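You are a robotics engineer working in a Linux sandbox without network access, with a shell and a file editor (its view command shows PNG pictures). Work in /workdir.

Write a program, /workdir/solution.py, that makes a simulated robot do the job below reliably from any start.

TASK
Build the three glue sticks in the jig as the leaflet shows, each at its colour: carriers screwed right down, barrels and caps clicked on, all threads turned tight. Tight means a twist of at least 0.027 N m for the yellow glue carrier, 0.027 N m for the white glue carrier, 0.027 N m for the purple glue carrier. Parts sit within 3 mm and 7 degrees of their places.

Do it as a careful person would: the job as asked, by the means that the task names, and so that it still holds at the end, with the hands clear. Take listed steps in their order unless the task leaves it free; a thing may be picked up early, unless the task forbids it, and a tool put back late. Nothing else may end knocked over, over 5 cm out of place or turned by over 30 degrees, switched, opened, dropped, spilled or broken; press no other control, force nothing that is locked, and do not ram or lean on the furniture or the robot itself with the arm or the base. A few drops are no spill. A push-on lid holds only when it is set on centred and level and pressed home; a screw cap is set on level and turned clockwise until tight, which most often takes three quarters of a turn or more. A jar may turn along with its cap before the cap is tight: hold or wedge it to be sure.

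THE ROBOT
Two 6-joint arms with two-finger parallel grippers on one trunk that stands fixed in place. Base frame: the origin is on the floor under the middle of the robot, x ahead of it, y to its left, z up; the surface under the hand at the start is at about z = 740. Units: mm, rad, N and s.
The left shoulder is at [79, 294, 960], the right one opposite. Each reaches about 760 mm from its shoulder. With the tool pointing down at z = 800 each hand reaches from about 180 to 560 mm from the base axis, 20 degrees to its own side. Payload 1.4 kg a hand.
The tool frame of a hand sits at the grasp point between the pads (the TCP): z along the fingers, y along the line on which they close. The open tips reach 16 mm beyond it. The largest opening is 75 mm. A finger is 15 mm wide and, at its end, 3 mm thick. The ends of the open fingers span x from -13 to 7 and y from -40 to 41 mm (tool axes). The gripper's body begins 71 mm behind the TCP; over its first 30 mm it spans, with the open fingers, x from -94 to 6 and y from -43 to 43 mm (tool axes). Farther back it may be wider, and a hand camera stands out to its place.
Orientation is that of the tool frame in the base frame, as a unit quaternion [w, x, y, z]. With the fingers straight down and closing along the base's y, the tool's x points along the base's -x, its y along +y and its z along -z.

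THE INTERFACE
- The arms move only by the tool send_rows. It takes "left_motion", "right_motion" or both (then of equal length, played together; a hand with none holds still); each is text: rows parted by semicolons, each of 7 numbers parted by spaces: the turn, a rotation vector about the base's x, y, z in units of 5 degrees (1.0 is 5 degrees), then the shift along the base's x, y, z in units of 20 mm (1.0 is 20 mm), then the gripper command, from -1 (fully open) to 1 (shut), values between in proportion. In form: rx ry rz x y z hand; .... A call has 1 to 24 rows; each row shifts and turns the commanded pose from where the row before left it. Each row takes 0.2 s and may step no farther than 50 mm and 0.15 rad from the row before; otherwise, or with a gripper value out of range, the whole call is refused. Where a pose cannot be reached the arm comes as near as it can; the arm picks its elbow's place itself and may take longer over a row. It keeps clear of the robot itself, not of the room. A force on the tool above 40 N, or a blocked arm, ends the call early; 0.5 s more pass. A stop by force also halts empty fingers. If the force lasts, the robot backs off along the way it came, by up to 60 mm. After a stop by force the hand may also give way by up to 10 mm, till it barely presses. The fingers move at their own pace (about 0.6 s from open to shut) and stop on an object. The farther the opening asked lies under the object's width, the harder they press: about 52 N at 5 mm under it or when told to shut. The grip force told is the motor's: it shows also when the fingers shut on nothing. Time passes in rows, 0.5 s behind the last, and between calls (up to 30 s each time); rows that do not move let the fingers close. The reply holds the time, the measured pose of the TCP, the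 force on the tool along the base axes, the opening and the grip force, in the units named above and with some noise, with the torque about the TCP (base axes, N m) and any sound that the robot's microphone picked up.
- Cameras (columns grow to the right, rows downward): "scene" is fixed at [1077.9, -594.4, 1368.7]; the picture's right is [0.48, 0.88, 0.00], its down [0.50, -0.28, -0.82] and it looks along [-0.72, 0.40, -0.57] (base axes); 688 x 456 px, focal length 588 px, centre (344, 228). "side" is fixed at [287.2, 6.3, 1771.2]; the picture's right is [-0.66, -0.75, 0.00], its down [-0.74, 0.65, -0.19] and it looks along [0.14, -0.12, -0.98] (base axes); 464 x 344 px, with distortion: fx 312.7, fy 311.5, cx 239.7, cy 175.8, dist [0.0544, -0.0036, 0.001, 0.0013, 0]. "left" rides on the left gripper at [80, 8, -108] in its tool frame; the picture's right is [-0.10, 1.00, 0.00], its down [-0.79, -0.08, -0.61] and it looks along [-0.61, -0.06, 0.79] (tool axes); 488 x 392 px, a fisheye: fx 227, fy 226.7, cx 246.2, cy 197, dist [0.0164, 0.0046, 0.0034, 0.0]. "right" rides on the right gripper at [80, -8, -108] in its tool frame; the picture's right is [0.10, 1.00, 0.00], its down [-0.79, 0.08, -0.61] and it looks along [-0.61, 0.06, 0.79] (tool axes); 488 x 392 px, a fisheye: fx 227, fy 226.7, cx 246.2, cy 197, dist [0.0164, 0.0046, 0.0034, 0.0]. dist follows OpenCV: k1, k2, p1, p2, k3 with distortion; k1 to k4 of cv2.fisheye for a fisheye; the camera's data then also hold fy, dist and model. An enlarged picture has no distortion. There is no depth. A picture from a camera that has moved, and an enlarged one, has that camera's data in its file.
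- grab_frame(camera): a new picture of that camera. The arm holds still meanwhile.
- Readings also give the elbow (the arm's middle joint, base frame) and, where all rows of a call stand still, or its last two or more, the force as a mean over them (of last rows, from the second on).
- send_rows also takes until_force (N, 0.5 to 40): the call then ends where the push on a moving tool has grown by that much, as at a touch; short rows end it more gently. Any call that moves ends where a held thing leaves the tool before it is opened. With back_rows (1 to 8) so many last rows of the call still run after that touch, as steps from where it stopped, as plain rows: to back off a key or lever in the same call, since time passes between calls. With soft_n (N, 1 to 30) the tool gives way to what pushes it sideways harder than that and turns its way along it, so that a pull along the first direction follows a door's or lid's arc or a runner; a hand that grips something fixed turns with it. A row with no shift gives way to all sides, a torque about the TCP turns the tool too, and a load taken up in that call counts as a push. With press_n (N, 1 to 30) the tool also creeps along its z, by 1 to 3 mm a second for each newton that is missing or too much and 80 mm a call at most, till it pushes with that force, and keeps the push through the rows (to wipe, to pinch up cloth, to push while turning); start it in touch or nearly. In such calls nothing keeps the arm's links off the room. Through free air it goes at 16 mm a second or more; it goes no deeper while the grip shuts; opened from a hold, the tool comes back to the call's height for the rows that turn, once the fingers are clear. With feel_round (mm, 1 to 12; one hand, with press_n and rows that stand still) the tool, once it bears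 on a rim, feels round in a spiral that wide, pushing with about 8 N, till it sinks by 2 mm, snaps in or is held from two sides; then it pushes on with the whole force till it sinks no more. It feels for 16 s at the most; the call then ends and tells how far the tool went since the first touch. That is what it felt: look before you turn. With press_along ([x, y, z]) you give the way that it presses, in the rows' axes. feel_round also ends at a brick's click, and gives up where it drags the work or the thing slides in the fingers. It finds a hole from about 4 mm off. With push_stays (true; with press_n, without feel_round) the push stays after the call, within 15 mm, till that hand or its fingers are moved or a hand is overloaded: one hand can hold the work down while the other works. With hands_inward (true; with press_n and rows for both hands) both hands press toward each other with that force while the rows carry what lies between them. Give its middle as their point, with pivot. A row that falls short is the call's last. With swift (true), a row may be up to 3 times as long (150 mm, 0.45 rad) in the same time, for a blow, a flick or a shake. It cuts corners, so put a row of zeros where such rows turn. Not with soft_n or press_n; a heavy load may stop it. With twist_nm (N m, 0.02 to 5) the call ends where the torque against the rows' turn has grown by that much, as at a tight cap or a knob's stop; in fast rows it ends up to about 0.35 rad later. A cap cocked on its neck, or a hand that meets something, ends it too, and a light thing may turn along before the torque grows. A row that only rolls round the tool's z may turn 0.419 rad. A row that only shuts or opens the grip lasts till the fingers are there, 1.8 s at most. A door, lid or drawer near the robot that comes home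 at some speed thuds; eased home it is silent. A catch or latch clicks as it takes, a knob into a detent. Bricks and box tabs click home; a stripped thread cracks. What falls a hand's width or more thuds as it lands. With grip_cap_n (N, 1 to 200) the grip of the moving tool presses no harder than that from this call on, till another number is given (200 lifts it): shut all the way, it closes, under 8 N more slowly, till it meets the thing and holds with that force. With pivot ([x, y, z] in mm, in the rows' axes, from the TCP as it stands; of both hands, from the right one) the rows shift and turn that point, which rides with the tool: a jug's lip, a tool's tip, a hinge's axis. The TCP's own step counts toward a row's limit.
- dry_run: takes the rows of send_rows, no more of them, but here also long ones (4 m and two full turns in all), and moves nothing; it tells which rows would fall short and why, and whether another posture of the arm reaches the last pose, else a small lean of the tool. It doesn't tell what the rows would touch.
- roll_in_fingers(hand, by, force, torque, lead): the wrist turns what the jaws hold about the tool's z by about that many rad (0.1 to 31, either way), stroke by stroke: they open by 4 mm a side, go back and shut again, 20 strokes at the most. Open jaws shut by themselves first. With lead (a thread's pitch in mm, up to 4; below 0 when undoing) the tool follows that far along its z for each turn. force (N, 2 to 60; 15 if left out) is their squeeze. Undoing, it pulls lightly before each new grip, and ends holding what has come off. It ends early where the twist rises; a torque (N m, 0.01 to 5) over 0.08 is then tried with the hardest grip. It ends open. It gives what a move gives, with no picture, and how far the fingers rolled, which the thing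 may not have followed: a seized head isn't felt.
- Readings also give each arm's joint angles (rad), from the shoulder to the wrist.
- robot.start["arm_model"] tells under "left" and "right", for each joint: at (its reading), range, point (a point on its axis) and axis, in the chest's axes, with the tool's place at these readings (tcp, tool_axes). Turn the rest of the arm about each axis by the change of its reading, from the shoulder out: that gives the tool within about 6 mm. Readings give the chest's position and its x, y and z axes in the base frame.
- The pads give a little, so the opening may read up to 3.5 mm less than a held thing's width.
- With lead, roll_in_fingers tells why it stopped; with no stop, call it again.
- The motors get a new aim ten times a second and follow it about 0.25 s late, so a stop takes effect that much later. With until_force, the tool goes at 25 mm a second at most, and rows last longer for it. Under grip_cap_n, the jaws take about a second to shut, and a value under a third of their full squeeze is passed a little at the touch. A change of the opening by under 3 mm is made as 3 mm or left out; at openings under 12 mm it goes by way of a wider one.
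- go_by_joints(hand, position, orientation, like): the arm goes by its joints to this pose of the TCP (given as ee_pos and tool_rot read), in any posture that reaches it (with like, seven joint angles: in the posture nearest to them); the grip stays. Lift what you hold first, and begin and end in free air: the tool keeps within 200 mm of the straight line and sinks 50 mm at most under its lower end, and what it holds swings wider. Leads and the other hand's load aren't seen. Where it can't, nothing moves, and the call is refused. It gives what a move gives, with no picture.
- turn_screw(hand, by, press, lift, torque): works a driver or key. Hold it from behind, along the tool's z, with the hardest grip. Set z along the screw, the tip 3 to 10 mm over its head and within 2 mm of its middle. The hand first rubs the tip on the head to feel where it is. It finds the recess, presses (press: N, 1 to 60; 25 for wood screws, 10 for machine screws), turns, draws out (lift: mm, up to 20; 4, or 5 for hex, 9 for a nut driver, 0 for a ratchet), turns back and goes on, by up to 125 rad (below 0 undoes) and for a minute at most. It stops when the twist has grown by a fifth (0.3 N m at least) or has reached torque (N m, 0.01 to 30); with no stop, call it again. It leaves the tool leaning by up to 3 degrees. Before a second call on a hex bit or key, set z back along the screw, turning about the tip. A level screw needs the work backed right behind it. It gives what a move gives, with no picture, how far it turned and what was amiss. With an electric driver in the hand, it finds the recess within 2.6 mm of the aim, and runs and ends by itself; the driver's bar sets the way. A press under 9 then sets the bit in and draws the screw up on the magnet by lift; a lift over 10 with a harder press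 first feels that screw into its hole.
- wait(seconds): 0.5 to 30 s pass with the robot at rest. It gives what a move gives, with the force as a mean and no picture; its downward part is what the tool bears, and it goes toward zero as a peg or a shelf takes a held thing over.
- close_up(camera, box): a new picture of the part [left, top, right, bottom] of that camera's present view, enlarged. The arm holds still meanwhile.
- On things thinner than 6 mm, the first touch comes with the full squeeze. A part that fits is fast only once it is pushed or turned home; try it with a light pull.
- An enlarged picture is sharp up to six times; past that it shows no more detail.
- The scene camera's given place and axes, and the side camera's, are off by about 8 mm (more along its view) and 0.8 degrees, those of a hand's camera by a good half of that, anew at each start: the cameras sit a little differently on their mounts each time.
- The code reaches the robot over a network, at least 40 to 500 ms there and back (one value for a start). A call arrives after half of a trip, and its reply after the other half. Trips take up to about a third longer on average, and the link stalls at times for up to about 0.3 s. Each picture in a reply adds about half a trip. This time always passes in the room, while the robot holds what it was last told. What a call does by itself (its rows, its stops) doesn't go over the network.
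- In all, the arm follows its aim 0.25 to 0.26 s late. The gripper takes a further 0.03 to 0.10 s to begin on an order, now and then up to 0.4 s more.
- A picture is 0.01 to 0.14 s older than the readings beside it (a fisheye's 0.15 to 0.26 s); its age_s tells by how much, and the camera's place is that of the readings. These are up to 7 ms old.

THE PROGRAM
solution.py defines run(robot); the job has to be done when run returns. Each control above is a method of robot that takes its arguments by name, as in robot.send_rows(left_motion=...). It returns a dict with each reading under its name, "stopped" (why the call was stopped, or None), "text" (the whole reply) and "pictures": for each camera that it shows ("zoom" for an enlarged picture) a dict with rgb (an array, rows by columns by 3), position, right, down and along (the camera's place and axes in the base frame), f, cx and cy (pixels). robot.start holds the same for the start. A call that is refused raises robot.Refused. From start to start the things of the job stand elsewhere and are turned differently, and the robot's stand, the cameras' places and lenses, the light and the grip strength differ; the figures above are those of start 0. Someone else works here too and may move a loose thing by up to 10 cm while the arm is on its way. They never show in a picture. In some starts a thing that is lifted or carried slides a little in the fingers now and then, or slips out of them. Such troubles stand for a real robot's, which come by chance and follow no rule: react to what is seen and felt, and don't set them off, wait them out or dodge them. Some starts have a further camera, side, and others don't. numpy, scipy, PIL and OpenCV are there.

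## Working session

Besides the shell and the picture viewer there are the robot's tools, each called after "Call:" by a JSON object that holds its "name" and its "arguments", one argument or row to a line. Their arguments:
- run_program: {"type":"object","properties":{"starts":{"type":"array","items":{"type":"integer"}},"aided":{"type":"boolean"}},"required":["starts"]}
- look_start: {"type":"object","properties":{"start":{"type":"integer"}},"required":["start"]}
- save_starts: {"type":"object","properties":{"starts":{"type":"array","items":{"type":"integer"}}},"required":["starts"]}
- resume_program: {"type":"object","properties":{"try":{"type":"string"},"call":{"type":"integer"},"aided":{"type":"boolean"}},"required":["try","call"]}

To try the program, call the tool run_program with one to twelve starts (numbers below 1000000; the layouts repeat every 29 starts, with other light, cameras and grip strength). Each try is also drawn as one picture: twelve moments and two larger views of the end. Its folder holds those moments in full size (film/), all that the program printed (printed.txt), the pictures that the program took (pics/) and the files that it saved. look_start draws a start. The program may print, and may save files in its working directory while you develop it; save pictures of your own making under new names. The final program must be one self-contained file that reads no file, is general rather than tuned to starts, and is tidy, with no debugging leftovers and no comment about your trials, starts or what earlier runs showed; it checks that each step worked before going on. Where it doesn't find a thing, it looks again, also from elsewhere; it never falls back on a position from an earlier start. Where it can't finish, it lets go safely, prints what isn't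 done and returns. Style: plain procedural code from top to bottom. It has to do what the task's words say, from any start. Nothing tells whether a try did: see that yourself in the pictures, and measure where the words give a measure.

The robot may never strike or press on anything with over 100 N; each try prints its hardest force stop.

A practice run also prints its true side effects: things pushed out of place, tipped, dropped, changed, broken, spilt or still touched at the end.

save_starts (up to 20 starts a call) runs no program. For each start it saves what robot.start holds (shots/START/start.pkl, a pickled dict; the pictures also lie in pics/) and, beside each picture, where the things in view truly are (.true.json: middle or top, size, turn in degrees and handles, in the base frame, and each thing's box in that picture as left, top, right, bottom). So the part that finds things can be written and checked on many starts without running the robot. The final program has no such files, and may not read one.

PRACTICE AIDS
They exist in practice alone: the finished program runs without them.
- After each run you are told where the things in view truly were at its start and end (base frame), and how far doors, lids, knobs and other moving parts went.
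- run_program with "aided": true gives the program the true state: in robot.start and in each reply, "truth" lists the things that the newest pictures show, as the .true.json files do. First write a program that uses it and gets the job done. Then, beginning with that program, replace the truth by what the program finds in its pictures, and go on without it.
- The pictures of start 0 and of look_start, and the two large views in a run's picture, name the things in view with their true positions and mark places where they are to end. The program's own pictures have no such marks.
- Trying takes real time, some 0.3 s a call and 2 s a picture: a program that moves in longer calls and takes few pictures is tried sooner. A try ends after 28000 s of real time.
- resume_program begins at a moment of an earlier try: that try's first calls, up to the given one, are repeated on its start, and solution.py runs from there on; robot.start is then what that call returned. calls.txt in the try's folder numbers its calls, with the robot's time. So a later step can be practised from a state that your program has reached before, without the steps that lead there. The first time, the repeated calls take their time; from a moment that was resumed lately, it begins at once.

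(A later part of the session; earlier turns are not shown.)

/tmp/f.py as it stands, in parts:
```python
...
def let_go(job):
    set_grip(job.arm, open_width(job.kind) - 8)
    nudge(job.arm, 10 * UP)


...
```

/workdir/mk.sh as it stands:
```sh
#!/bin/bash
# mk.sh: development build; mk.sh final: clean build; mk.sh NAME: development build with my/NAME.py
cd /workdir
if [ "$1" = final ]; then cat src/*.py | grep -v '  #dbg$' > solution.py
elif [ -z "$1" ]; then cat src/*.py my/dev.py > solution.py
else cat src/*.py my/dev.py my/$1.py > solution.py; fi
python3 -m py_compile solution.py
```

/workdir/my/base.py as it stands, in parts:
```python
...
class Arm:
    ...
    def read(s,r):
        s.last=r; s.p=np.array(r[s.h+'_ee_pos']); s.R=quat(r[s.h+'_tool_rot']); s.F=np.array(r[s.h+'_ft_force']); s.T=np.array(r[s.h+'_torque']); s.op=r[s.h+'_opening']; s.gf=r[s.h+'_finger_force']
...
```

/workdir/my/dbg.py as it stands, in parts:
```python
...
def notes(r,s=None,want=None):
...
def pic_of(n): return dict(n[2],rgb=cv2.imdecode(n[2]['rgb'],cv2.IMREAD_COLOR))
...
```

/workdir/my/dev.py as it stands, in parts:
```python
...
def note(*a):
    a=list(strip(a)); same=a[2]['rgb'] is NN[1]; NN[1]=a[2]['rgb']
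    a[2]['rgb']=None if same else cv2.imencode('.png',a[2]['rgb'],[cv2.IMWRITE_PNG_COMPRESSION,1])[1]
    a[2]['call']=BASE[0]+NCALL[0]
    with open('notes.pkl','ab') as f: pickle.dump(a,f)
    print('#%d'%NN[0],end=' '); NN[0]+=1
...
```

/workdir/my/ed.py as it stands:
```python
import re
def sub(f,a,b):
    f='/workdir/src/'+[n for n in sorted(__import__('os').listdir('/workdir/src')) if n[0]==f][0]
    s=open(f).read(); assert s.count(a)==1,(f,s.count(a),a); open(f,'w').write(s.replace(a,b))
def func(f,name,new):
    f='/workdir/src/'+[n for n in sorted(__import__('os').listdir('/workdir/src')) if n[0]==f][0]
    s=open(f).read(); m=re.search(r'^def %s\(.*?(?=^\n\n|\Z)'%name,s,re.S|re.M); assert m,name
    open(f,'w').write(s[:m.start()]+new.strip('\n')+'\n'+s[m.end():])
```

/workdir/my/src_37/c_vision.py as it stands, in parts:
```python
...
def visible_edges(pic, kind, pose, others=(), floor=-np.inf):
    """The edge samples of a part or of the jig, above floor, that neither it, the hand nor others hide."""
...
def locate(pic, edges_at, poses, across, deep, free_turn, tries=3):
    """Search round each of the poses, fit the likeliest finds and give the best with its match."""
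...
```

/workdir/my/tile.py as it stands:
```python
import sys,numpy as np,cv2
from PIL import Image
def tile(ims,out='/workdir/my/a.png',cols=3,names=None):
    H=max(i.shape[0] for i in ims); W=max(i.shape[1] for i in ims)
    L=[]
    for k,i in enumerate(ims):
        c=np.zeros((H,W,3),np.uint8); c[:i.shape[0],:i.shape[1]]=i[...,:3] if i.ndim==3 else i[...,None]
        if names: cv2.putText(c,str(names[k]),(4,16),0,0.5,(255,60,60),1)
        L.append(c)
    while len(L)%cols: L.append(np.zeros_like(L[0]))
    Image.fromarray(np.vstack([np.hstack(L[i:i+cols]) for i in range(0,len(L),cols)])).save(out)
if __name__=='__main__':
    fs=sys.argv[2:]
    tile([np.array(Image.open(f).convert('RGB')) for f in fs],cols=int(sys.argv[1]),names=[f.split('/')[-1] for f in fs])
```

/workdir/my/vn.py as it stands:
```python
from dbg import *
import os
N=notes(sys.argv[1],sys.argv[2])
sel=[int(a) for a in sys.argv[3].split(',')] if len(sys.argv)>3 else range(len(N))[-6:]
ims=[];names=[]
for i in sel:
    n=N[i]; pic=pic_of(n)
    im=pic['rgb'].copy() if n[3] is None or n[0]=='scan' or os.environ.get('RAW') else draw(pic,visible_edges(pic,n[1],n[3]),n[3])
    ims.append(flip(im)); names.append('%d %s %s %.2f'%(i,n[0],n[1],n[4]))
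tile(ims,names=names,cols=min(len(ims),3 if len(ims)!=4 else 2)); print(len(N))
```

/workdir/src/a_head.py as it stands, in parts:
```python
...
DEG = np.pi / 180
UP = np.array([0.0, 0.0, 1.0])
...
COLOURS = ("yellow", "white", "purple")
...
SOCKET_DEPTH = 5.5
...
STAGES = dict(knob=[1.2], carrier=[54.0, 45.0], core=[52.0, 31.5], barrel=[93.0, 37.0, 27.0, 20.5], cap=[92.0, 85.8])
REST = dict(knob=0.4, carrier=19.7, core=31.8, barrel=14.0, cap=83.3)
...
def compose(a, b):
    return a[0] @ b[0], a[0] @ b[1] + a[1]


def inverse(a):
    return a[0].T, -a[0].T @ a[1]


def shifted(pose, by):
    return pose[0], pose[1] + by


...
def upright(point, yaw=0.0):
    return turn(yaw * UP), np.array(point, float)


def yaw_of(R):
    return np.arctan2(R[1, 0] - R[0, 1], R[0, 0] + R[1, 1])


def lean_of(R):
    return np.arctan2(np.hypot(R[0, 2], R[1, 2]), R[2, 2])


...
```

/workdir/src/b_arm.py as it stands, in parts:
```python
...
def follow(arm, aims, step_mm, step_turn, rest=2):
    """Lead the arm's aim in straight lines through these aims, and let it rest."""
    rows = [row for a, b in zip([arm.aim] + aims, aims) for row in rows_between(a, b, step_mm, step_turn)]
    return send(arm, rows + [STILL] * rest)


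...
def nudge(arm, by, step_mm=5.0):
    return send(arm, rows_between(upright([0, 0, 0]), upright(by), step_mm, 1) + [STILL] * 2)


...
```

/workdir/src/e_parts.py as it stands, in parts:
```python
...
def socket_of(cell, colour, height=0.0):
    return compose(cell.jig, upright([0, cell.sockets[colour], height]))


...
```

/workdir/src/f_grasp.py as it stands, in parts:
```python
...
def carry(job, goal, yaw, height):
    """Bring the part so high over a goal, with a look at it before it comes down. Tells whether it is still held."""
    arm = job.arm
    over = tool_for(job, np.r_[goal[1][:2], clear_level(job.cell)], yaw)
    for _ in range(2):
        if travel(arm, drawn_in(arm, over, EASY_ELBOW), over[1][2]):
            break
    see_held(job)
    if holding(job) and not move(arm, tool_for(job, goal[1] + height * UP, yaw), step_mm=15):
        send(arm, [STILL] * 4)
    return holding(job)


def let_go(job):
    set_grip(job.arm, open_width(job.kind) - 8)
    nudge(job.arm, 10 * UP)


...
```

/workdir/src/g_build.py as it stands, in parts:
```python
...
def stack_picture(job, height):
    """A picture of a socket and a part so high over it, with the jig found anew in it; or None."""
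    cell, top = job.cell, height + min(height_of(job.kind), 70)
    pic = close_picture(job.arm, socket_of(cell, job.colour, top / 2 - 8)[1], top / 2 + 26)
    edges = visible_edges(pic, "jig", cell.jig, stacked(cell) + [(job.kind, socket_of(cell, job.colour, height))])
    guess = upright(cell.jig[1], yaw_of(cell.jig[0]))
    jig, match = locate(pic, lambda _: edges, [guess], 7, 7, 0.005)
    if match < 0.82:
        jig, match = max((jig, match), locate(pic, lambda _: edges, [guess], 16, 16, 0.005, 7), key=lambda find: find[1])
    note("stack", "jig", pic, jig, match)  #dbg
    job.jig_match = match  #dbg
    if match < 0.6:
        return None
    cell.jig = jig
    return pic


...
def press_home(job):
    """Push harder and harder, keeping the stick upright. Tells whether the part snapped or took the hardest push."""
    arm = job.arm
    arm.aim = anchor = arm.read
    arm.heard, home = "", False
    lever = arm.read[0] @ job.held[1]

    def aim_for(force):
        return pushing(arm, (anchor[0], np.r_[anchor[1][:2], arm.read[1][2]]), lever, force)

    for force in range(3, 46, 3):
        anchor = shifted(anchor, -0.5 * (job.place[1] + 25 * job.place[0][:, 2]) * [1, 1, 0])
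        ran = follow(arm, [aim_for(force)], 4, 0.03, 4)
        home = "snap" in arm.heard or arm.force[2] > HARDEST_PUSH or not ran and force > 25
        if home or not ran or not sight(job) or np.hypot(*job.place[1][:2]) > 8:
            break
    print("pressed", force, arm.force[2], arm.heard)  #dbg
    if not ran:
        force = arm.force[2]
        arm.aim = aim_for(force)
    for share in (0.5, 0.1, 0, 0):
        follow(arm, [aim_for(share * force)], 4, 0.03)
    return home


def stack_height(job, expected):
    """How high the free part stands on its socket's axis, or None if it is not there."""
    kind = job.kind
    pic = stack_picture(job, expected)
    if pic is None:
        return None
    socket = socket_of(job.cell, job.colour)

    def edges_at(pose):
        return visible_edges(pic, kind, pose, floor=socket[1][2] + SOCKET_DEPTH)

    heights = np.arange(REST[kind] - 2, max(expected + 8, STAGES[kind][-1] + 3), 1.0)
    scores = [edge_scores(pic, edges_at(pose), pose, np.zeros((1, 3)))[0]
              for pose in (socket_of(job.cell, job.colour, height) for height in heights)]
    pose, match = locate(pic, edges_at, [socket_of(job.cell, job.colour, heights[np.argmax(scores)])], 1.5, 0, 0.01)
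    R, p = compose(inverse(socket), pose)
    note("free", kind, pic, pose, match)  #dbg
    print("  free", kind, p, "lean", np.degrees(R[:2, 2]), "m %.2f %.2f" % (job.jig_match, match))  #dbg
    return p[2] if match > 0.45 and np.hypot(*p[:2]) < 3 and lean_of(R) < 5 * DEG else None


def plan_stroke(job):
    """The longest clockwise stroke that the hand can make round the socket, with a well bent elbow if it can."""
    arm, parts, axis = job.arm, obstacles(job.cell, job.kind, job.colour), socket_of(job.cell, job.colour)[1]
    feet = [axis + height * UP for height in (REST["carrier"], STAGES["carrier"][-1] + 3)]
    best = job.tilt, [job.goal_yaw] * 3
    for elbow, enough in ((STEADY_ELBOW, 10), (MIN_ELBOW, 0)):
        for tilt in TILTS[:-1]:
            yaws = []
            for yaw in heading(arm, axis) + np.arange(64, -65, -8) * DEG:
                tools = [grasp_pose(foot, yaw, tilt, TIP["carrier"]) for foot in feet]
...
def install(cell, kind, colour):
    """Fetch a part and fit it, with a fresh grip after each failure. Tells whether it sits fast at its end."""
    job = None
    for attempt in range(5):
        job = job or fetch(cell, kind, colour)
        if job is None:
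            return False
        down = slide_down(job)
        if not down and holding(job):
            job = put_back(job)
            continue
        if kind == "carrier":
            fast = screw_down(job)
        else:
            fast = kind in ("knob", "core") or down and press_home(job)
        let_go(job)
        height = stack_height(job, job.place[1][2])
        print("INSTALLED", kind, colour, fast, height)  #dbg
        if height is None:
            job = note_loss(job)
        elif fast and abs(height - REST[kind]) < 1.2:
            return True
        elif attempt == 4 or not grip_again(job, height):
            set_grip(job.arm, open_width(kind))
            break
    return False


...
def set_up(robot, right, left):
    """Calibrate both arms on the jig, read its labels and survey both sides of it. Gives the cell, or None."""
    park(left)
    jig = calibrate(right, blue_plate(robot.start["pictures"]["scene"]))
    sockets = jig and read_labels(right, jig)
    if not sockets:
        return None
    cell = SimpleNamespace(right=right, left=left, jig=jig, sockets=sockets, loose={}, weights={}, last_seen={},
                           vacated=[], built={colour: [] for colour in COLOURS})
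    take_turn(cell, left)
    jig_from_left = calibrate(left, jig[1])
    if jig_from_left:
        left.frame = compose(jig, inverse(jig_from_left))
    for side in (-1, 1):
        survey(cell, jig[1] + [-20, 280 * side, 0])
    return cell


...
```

```bash
cd /workdir/my && python3 vn.py 39 69 466,467,486,488 && grep -n "^  \[10[4-9][0-9] " ../runs/039_start69/calls_full.txt | sed -n 4,42p | cut -c1-190
```

```text
768
720:  [1045 1826s] send_rows r {} [564.4, -20.3, 809.4] F [-2.4, -1.1, 5.6] T [0.05, 0.03, 0.05] op 29.7 51.7  
721:  [1046 1828s] send_rows r {} [565.3, -20.9, 810.4] F [-3.0, -1.6, 1.5] T [0.0, -0.03, -0.04] op 29.7 51.0  
722:  [1047 1829s] send_rows r {} [565.1, -21.0, 810.6] F [-3.1, -1.9, -0.6] T [0.03, -0.04, 0.02] op 29.7 51.0  
723:  [1048 1830s] send_rows r {} [565.1, -21.0, 810.7] F [-0.2, -0.9, -0.3] T [-0.03, 0.0, -0.01] op 45.8 0.1  
724:  [1049 1832s] send_rows r {} [566.0, -20.4, 817.9] F [0.3, 0.1, -1.8] T [0.05, 0.0, -0.01] op 45.8 0.1  
725:  [1051 1833s] send_rows r {} [566.0, -20.4, 818.3] F [1.0, 0.0, -1.0] T [0.0, -0.01, 0.02] op 53.9 0.0  
726:  [1052 1834s] send_rows r {} [567.3, -20.5, 888.9] F [-1.7, -1.3, -2.6] T [0.04, -0.08, 0.02] op 53.9 0.1  
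727:  [1054 1837s] send_rows r {} [563.3, -19.6, 821.2] F [1.4, 0.4, 0.6] T [-0.01, 0.04, 0.0] op 53.9 0.0  
728:  [1056 1839s] send_rows r {} [564.3, -18.5, 810.2] F [-3.6, -0.9, 1.4] T [-0.02, -0.01, -0.02] op 53.9 0.0  
729:  [1057 1841s] send_rows r {'grip_cap_n': 50} [565.1, -18.2, 810.0] F [1.7, 0.3, 0.0] T [0.0, 0.03, -0.01] op 29.9 50.4  
730:  [1058 1842s] send_rows r {} [565.1, -18.2, 810.0] F [0.2, 0.5, 1.2] T [-0.02, 0.05, -0.02] op 29.9 50.8  
731:  [1060 1844s] send_rows r {} [564.9, -19.6, 809.2] F [3.4, 1.7, 3.2] T [0.0, 0.01, -0.03] op 29.9 50.5  
732:  [1062 1847s] send_rows r {} [564.1, -19.3, 808.0] F [3.4, 1.9, 6.3] T [0.0, -0.02, -0.03] op 29.9 50.5  
733:  [1064 1849s] send_rows r {} [564.1, -20.3, 806.3] F [-2.9, -1.8, 9.6] T [0.01, -0.1, -0.01] op 29.9 51.0  
734:  [1066 1852s] send_rows r {} [562.1, -20.0, 805.0] F [-0.8, -1.3, 10.9] T [0.08, -0.08, 0.01] op 29.9 50.7  
735:  [1068 1854s] send_rows r {} [561.5, -21.3, 803.5] F [1.1, 1.4, 16.1] T [-0.06, 0.13, -0.01] op 29.7 50.4  
736:  [1070 1857s] send_rows r {} [559.9, -22.5, 800.4] F [-0.5, -0.1, 20.3] T [0.02, 0.05, -0.02] op 29.7 50.4  
737:  [1072 1860s] send_rows r {} [558.2, -21.7, 797.9] F [-0.9, -1.9, 24.5] T [0.01, 0.14, 0.05] op 29.7 51.0  
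738:  [1074 1862s] send_rows r {} [557.3, -23.3, 792.8] F [-1.3, -1.1, 27.6] T [0.03, 0.02, -0.01] op 29.7 49.9  
739:  [1076 1865s] send_rows r {} [557.1, -23.1, 790.8] F [-5.5, -2.6, 33.3] T [0.13, -0.38, 0.02] op 29.7 50.3  
740:  [1077 1869s] send_rows r {} [559.9, -20.9, 794.2] F [-5.5, -4.1, 26.3] T [0.06, -0.09, 0.04] op 29.7 50.4  
741:  [1078 1872s] send_rows r {} [565.1, -18.9, 804.2] F [-8.1, -4.3, 20.3] T [-0.05, 0.11, 0.02] op 29.7 50.3  
742:  [1079 1874s] send_rows r {} [566.2, -18.8, 807.8] F [-7.2, -3.4, 3.9] T [-0.05, 0.03, 0.0] op 29.7 50.4  
743:  [1080 1875s] send_rows r {} [566.5, -20.0, 809.1] F [-4.1, -2.8, 0.2] T [0.02, -0.06, -0.05] op 29.7 50.1  
744:  [1081 1876s] send_rows r {} [566.5, -19.6, 809.3] F [0.8, 0.9, 0.4] T [-0.01, -0.01, -0.01] op 45.8 0.1  
745:  [1082 1878s] send_rows r {} [565.2, -19.5, 814.9] F [1.2, -0.5, -1.5] T [0.02, -0.02, 0.0] op 45.8 0.1  
746:  [1084 1880s] send_rows r {} [566.1, -19.0, 818.3] F [-2.8, -1.1, 0.8] T [0.03, -0.03, 0.0] op 53.9 0.1  
747:  [1085 1883s] send_rows r {} [428.7, -95.9, 1091.7] F [1.0, 0.0, -0.2] T [0.03, 0.01, 0.01] op 74.8 0.1  
748:  [1095 1890s] send_rows r {} [455.2, -357.8, 1070.9] F [2.3, -0.8, 1.6] T [0.0, 0.01, -0.01] op 74.8 0.2  
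```

View /workdir/my/a.png

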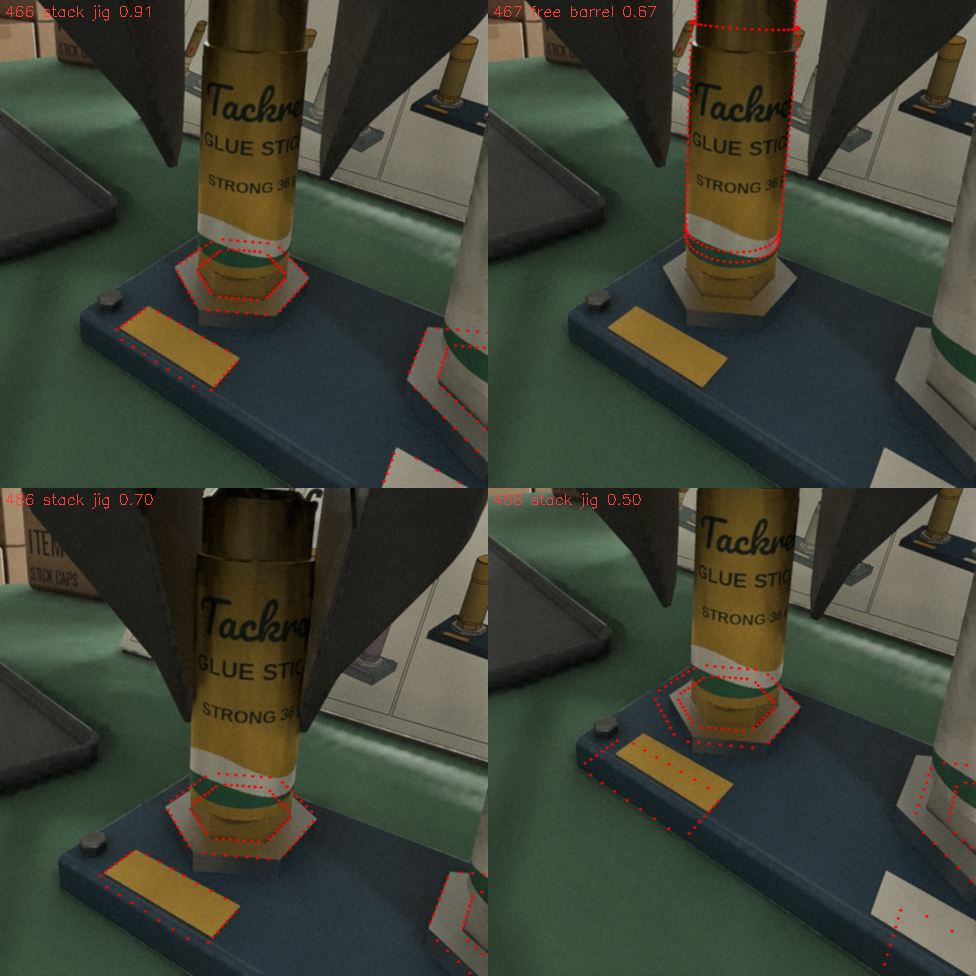

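```bash
cd /workdir/my && cat > t5.py <<'EOF'
from dbg import *
for r,s in eval(sys.argv[1]):
    N=notes(r,s); out=[]; t=0; k=0
    for i,n in enumerate(N):
        if n[0]!='free': continue
        kind=n[1]; jig=N[i-1][3]; pic=pic_of(n)
        q=compose(inverse(jig),n[3])[1]; y=80*round(q[1]/80)
        socket=compose(jig,upright([0,y,0]))
        ed=lambda p: visible_edges(pic,kind,p,floor=socket[1][2]+SOCKET_DEPTH)
        t0=time.time()
        hs=np.arange(REST[kind]-2,max(q[2]+8,STAGES[kind][-1]+3),2.0)
        pose,m=locate(pic,ed,[compose(socket,upright(h*UP)) for h in hs],1,0,0.01,5)
        t+=time.time()-t0; k+=1
        p=compose(inverse(socket),pose)[1]
        if abs(p[2]-q[2])>0.4 or m<0.7: out.append('%d %s old %.1f %.2f new %.1f %.2f'%(i,kind,q[2],n[4],p[2],m))
    print(s,k,'%.2f'%(t/k),out,flush=True)
EOF
(python3 t5.py "[(39,69),(39,6),(39,64),(39,12),(39,70),(39,51),(38,101),(38,14)]" > /tmp/a.txt &  python3 t5.py "[(39,53),(39,66),(39,58),(39,59),(39,60),(39,61),(38,72),(38,43)]" > /tmp/b.txt; wait); cat /tmp/a.txt /tmp/b.txt | cut -c1-420
```

```text
69 68 0.18 ['467 barrel old 20.4 0.67 new 14.3 0.92']
6 60 0.17 ['213 carrier old 21.8 0.80 new 21.1 0.79']
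64 62 0.16 ['217 carrier old 22.2 0.69 new 22.9 0.70']
12 63 0.17 ['148 carrier old 21.4 0.79 new 21.0 0.87', '271 carrier old 21.2 0.76 new 21.7 0.82']
70 57 0.16 ['181 carrier old 19.3 0.67 new 19.4 0.69', '229 carrier old 20.6 0.69 new 21.4 0.75']
51 61 0.15 ['162 carrier old 19.9 0.68 new 19.9 0.68', '209 carrier old 21.3 0.73 new 21.8 0.78']
101 65 0.15 ['227 carrier old 20.0 0.66 new 20.0 0.66']
14 67 0.15 []
53 60 0.17 ['140 carrier old 21.3 0.78 new 21.8 0.81']
66 68 0.16 []
58 60 0.17 ['193 carrier old 21.2 0.76 new 21.7 0.75', '199 carrier old 19.5 0.64 new 19.5 0.64']
59 60 0.17 ['205 carrier old 21.0 0.67 new 21.9 0.67', '211 carrier old 19.8 0.64 new 19.8 0.65']
60 59 0.16 []
61 58 0.15 ['184 carrier old 21.5 0.71 new 22.0 0.73', '418 barrel old 13.8 0.88 new 14.3 0.89']
72 69 0.15 ['523 barrel old 13.8 0.82 new 14.3 0.87']
43 69 0.15 ['510 barrel old 13.9 0.86 new 14.6 0.88']
```

```bash
cd /workdir && cat > my/x.py <<'EOF'
import sys; sys.path.insert(0,'/workdir/my')
from ed import *
func('g','stack_height','''
def stack_height(job, expected):
    """How high the free part stands on its socket's axis, or None if it is not there."""
    kind = job.kind
    pic = stack_picture(job, expected)
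    if pic is None:
        return None
    socket = socket_of(job.cell, job.colour)
    heights = np.arange(REST[kind] - 2, max(expected + 8, STAGES[kind][-1] + 3), 2.0)
    pose, match = locate(pic, lambda at: visible_edges(pic, kind, at, floor=socket[1][2] + SOCKET_DEPTH),
                         [shifted(socket, height * UP) for height in heights], 1, 0, 0.01, 5)
    R, p = compose(inverse(socket), pose)
    note("free", kind, pic, pose, match)  #dbg
    print("  free", kind, p, "lean", np.degrees(R[:2, 2]), "m %.2f %.2f" % (job.jig_match, match))  #dbg
    return p[2] if match > 0.45 and np.hypot(*p[:2]) < 3 and lean_of(R) < 5 * DEG else None


def check_height(job):
    """Let go and see how high the part stands, from farther off too if it is not at its end; None if it is gone."""
    let_go(job)
    height = stack_height(job, job.place[1][2])
    if not at_end(job, height):
        nudge(job.arm, 12 * UP - 20 * job.arm.read[0][:, 2])
        height = stack_height(job, job.place[1][2]) or height
    return height


def at_end(job, height):
    return height is not None and abs(height - REST[job.kind]) < 1.2
''')
sub('g','''        let_go(job)
        height = stack_height(job, job.place[1][2])
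        print("INSTALLED"''','''        height = check_height(job)
        print("INSTALLED"''')
sub('g','elif fast and abs(height - REST[kind]) < 1.2:','elif fast and at_end(job, height):')
sub('g','''    arm = job.arm
    arm.aim = anchor = arm.read
''','''    arm, unloaded_jig = job.arm, job.cell.jig
    arm.aim = anchor = arm.read
''')
sub('g','''        follow(arm, [aim_for(share * force)], 4, 0.03)
    return home''','''        follow(arm, [aim_for(share * force)], 4, 0.03)
    job.cell.jig = unloaded_jig
    return home''')
sub('g','''    guess = upright(cell.jig[1], yaw_of(cell.jig[0]))
    jig, match = locate(pic, lambda _: edges, [guess], 7, 7, 0.005)
    if match < 0.82:
        jig, match = max((jig, match), locate(pic, lambda _: edges, [guess], 16, 16, 0.005, 7), key=lambda find: find[1])
''','''    guess = upright(cell.jig[1], yaw_of(cell.jig[0]))
    jig, match = locate(pic, lambda _: edges, [guess], 7, 7, 0.005)
    if match < 0.82:
        wider = locate(pic, lambda _: edges, [guess, cell.surveyed_jig], 16, 16, 0.005, 7)
        jig, match = max((jig, match), wider, key=lambda find: find[1])
''')
sub('g','''    cell = SimpleNamespace(right=right, left=left, jig=jig, sockets=sockets, loose={}, weights={}, last_seen={},
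                           vacated=[], built={colour: [] for colour in COLOURS})''','''    cell = SimpleNamespace(right=right, left=left, jig=jig, surveyed_jig=jig, sockets=sockets, loose={}, weights={},
                           last_seen={}, vacated=[], built={colour: [] for colour in COLOURS})''')
EOF
python3 my/x.py && ./mk.sh && cat my/e_drop.py; sed -n 294,300p runs/039_start6/out.txt | cut -c1-200; grep -n CHECKPOINT runs/039_start6/out.txt
```

```text
import re
def body(robot):
    cell=restore(robot,'026_start0','knob_white'); arm=cell.left
    for y in (280,130):
      for tilt in (0,15,30):
        for yaw in (0,-45,-80,45):
            out=[]
            for z in (765,830,890,950):
                a=(tool_axes(yaw*DEG,tilt*DEG),np.array([400.,y,z]))
                rows=rows_between(arm.read,a,5000,10)+[np.r_[0,0,0,-0.5,0,0]]*23
                t=robot.dry_run(left_motion='; '.join(' '.join('%.4f'%v for v in (*r,-1)) for r in rows))['text']
                m=re.search(r'row (\d+)',t)
                out.append((400-10*(int(m[1])-1),'body' if 'body' in t else 'other') if m else None)
            print('MAP',y,tilt,yaw,out)
    print(t)
    arm=cell.right
    spots=iter([(350,-60),(360,-330),(370,-200),(330,-130),(560,-330),(350,-260),(420,-30),(380,-380)])
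    for kind,colour in [('knob','white'),('carrier','yellow'),('core','yellow'),('cap','white'),('cap','purple'),('barrel','white'),('cap','yellow'),('barrel','purple')]:
        job=plan_move(cell,arm,kind,colour,upright([*next(spots),744]),False,40*DEG)
        if job and take(job) and lift(job):
            carry(job,clear_level(cell)-744); set_grip(arm,open_width(kind)); send(arm,[STILL]*5)
            cell.last_seen[kind,colour]=tool_pose(arm)[1]
    survey(cell,np.array([380,-200,0.]))
    pic=still_picture(arm); note('wide','-',pic,None,0)
    for t in robot.reply['truth']: print('TRUTH',{k:v for k,v in t.items() if k!='box'})
    checkpoint('dropped',cell)
#309 #310 #311 #312 #313 #314 #315 #316 #317 seen right [('core', 'purple', 80, [544.0, 160.0, 745.0]), ('core', 'white', 79, [568.0, 232.0, 745.0])]
#318 #319 #320 #321 #322 #323 #324 #325 #326 seen right [('core', 'purple', 81, [545.0, 159.0, 745.0]), ('core', 'white', 78, [569.0, 231.0, 745.0])]
#327 #328 #329 #330 #331 #332 #333 #334 #335 seen right []
#336 #337 #338 #339 #340 #341 #342 #343 #344 seen right [('barrel', 'purple', 92, [539.0, -533.0, 744.0]), ('barrel', 'white', 106, [514.0, -383.0, 744.0]), ('barrel', 'yellow', 103, [526.0, -458.0, 7
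#345 #346 #347 #348 #349 #350 #351 #352 #353 seen right [('barrel', 'purple', 105, [536.0, -532.0, 744.0]), ('barrel', 'white', 94, [514.0, -383.0, 744.0]), ('barrel', 'yellow', 118, [524.0, -458.0, 7
#354 #355 #356 #357 #358 #359 #360 #361 #362 seen right [('barrel', 'purple', 112, [537.0, -533.0, 744.0]), ('barrel', 'white', 117, [513.0, -384.0, 745.0]), ('barrel', 'yellow', 115, [527.0, -459.0, 
#363 #364 #365 #366 #367 #368 #369 #370 #371 seen right [('barrel', 'white', 127, [514.0, -381.0, 744.0]), ('cap', 'white', 68, [400.0, -399.0, 743.0])]
22:CHECKPOINT knob_white call 69
37:CHECKPOINT knob_yellow call 95
63:CHECKPOINT knob_purple call 155
91:CHECKPOINT carrier_yellow call 221
149:CHECKPOINT carrier_white call 357
215:CHECKPOINT carrier_purple call 520
274:CHECKPOINT core_yellow call 670
301:CHECKPOINT core_purple call 805
325:CHECKPOINT core_white call 862
349:CHECKPOINT barrel_white call 917
380:CHECKPOINT barrel_purple call 978
405:CHECKPOINT cap_white call 1025
435:CHECKPOINT cap_purple call 1082
467:CHECKPOINT core_yellow call 1143
```

```bash
cd /workdir/my && RAW=1 python3 vn.py 39 6 291,292,293,294,295,296,297,298,299
```

```text
671
```

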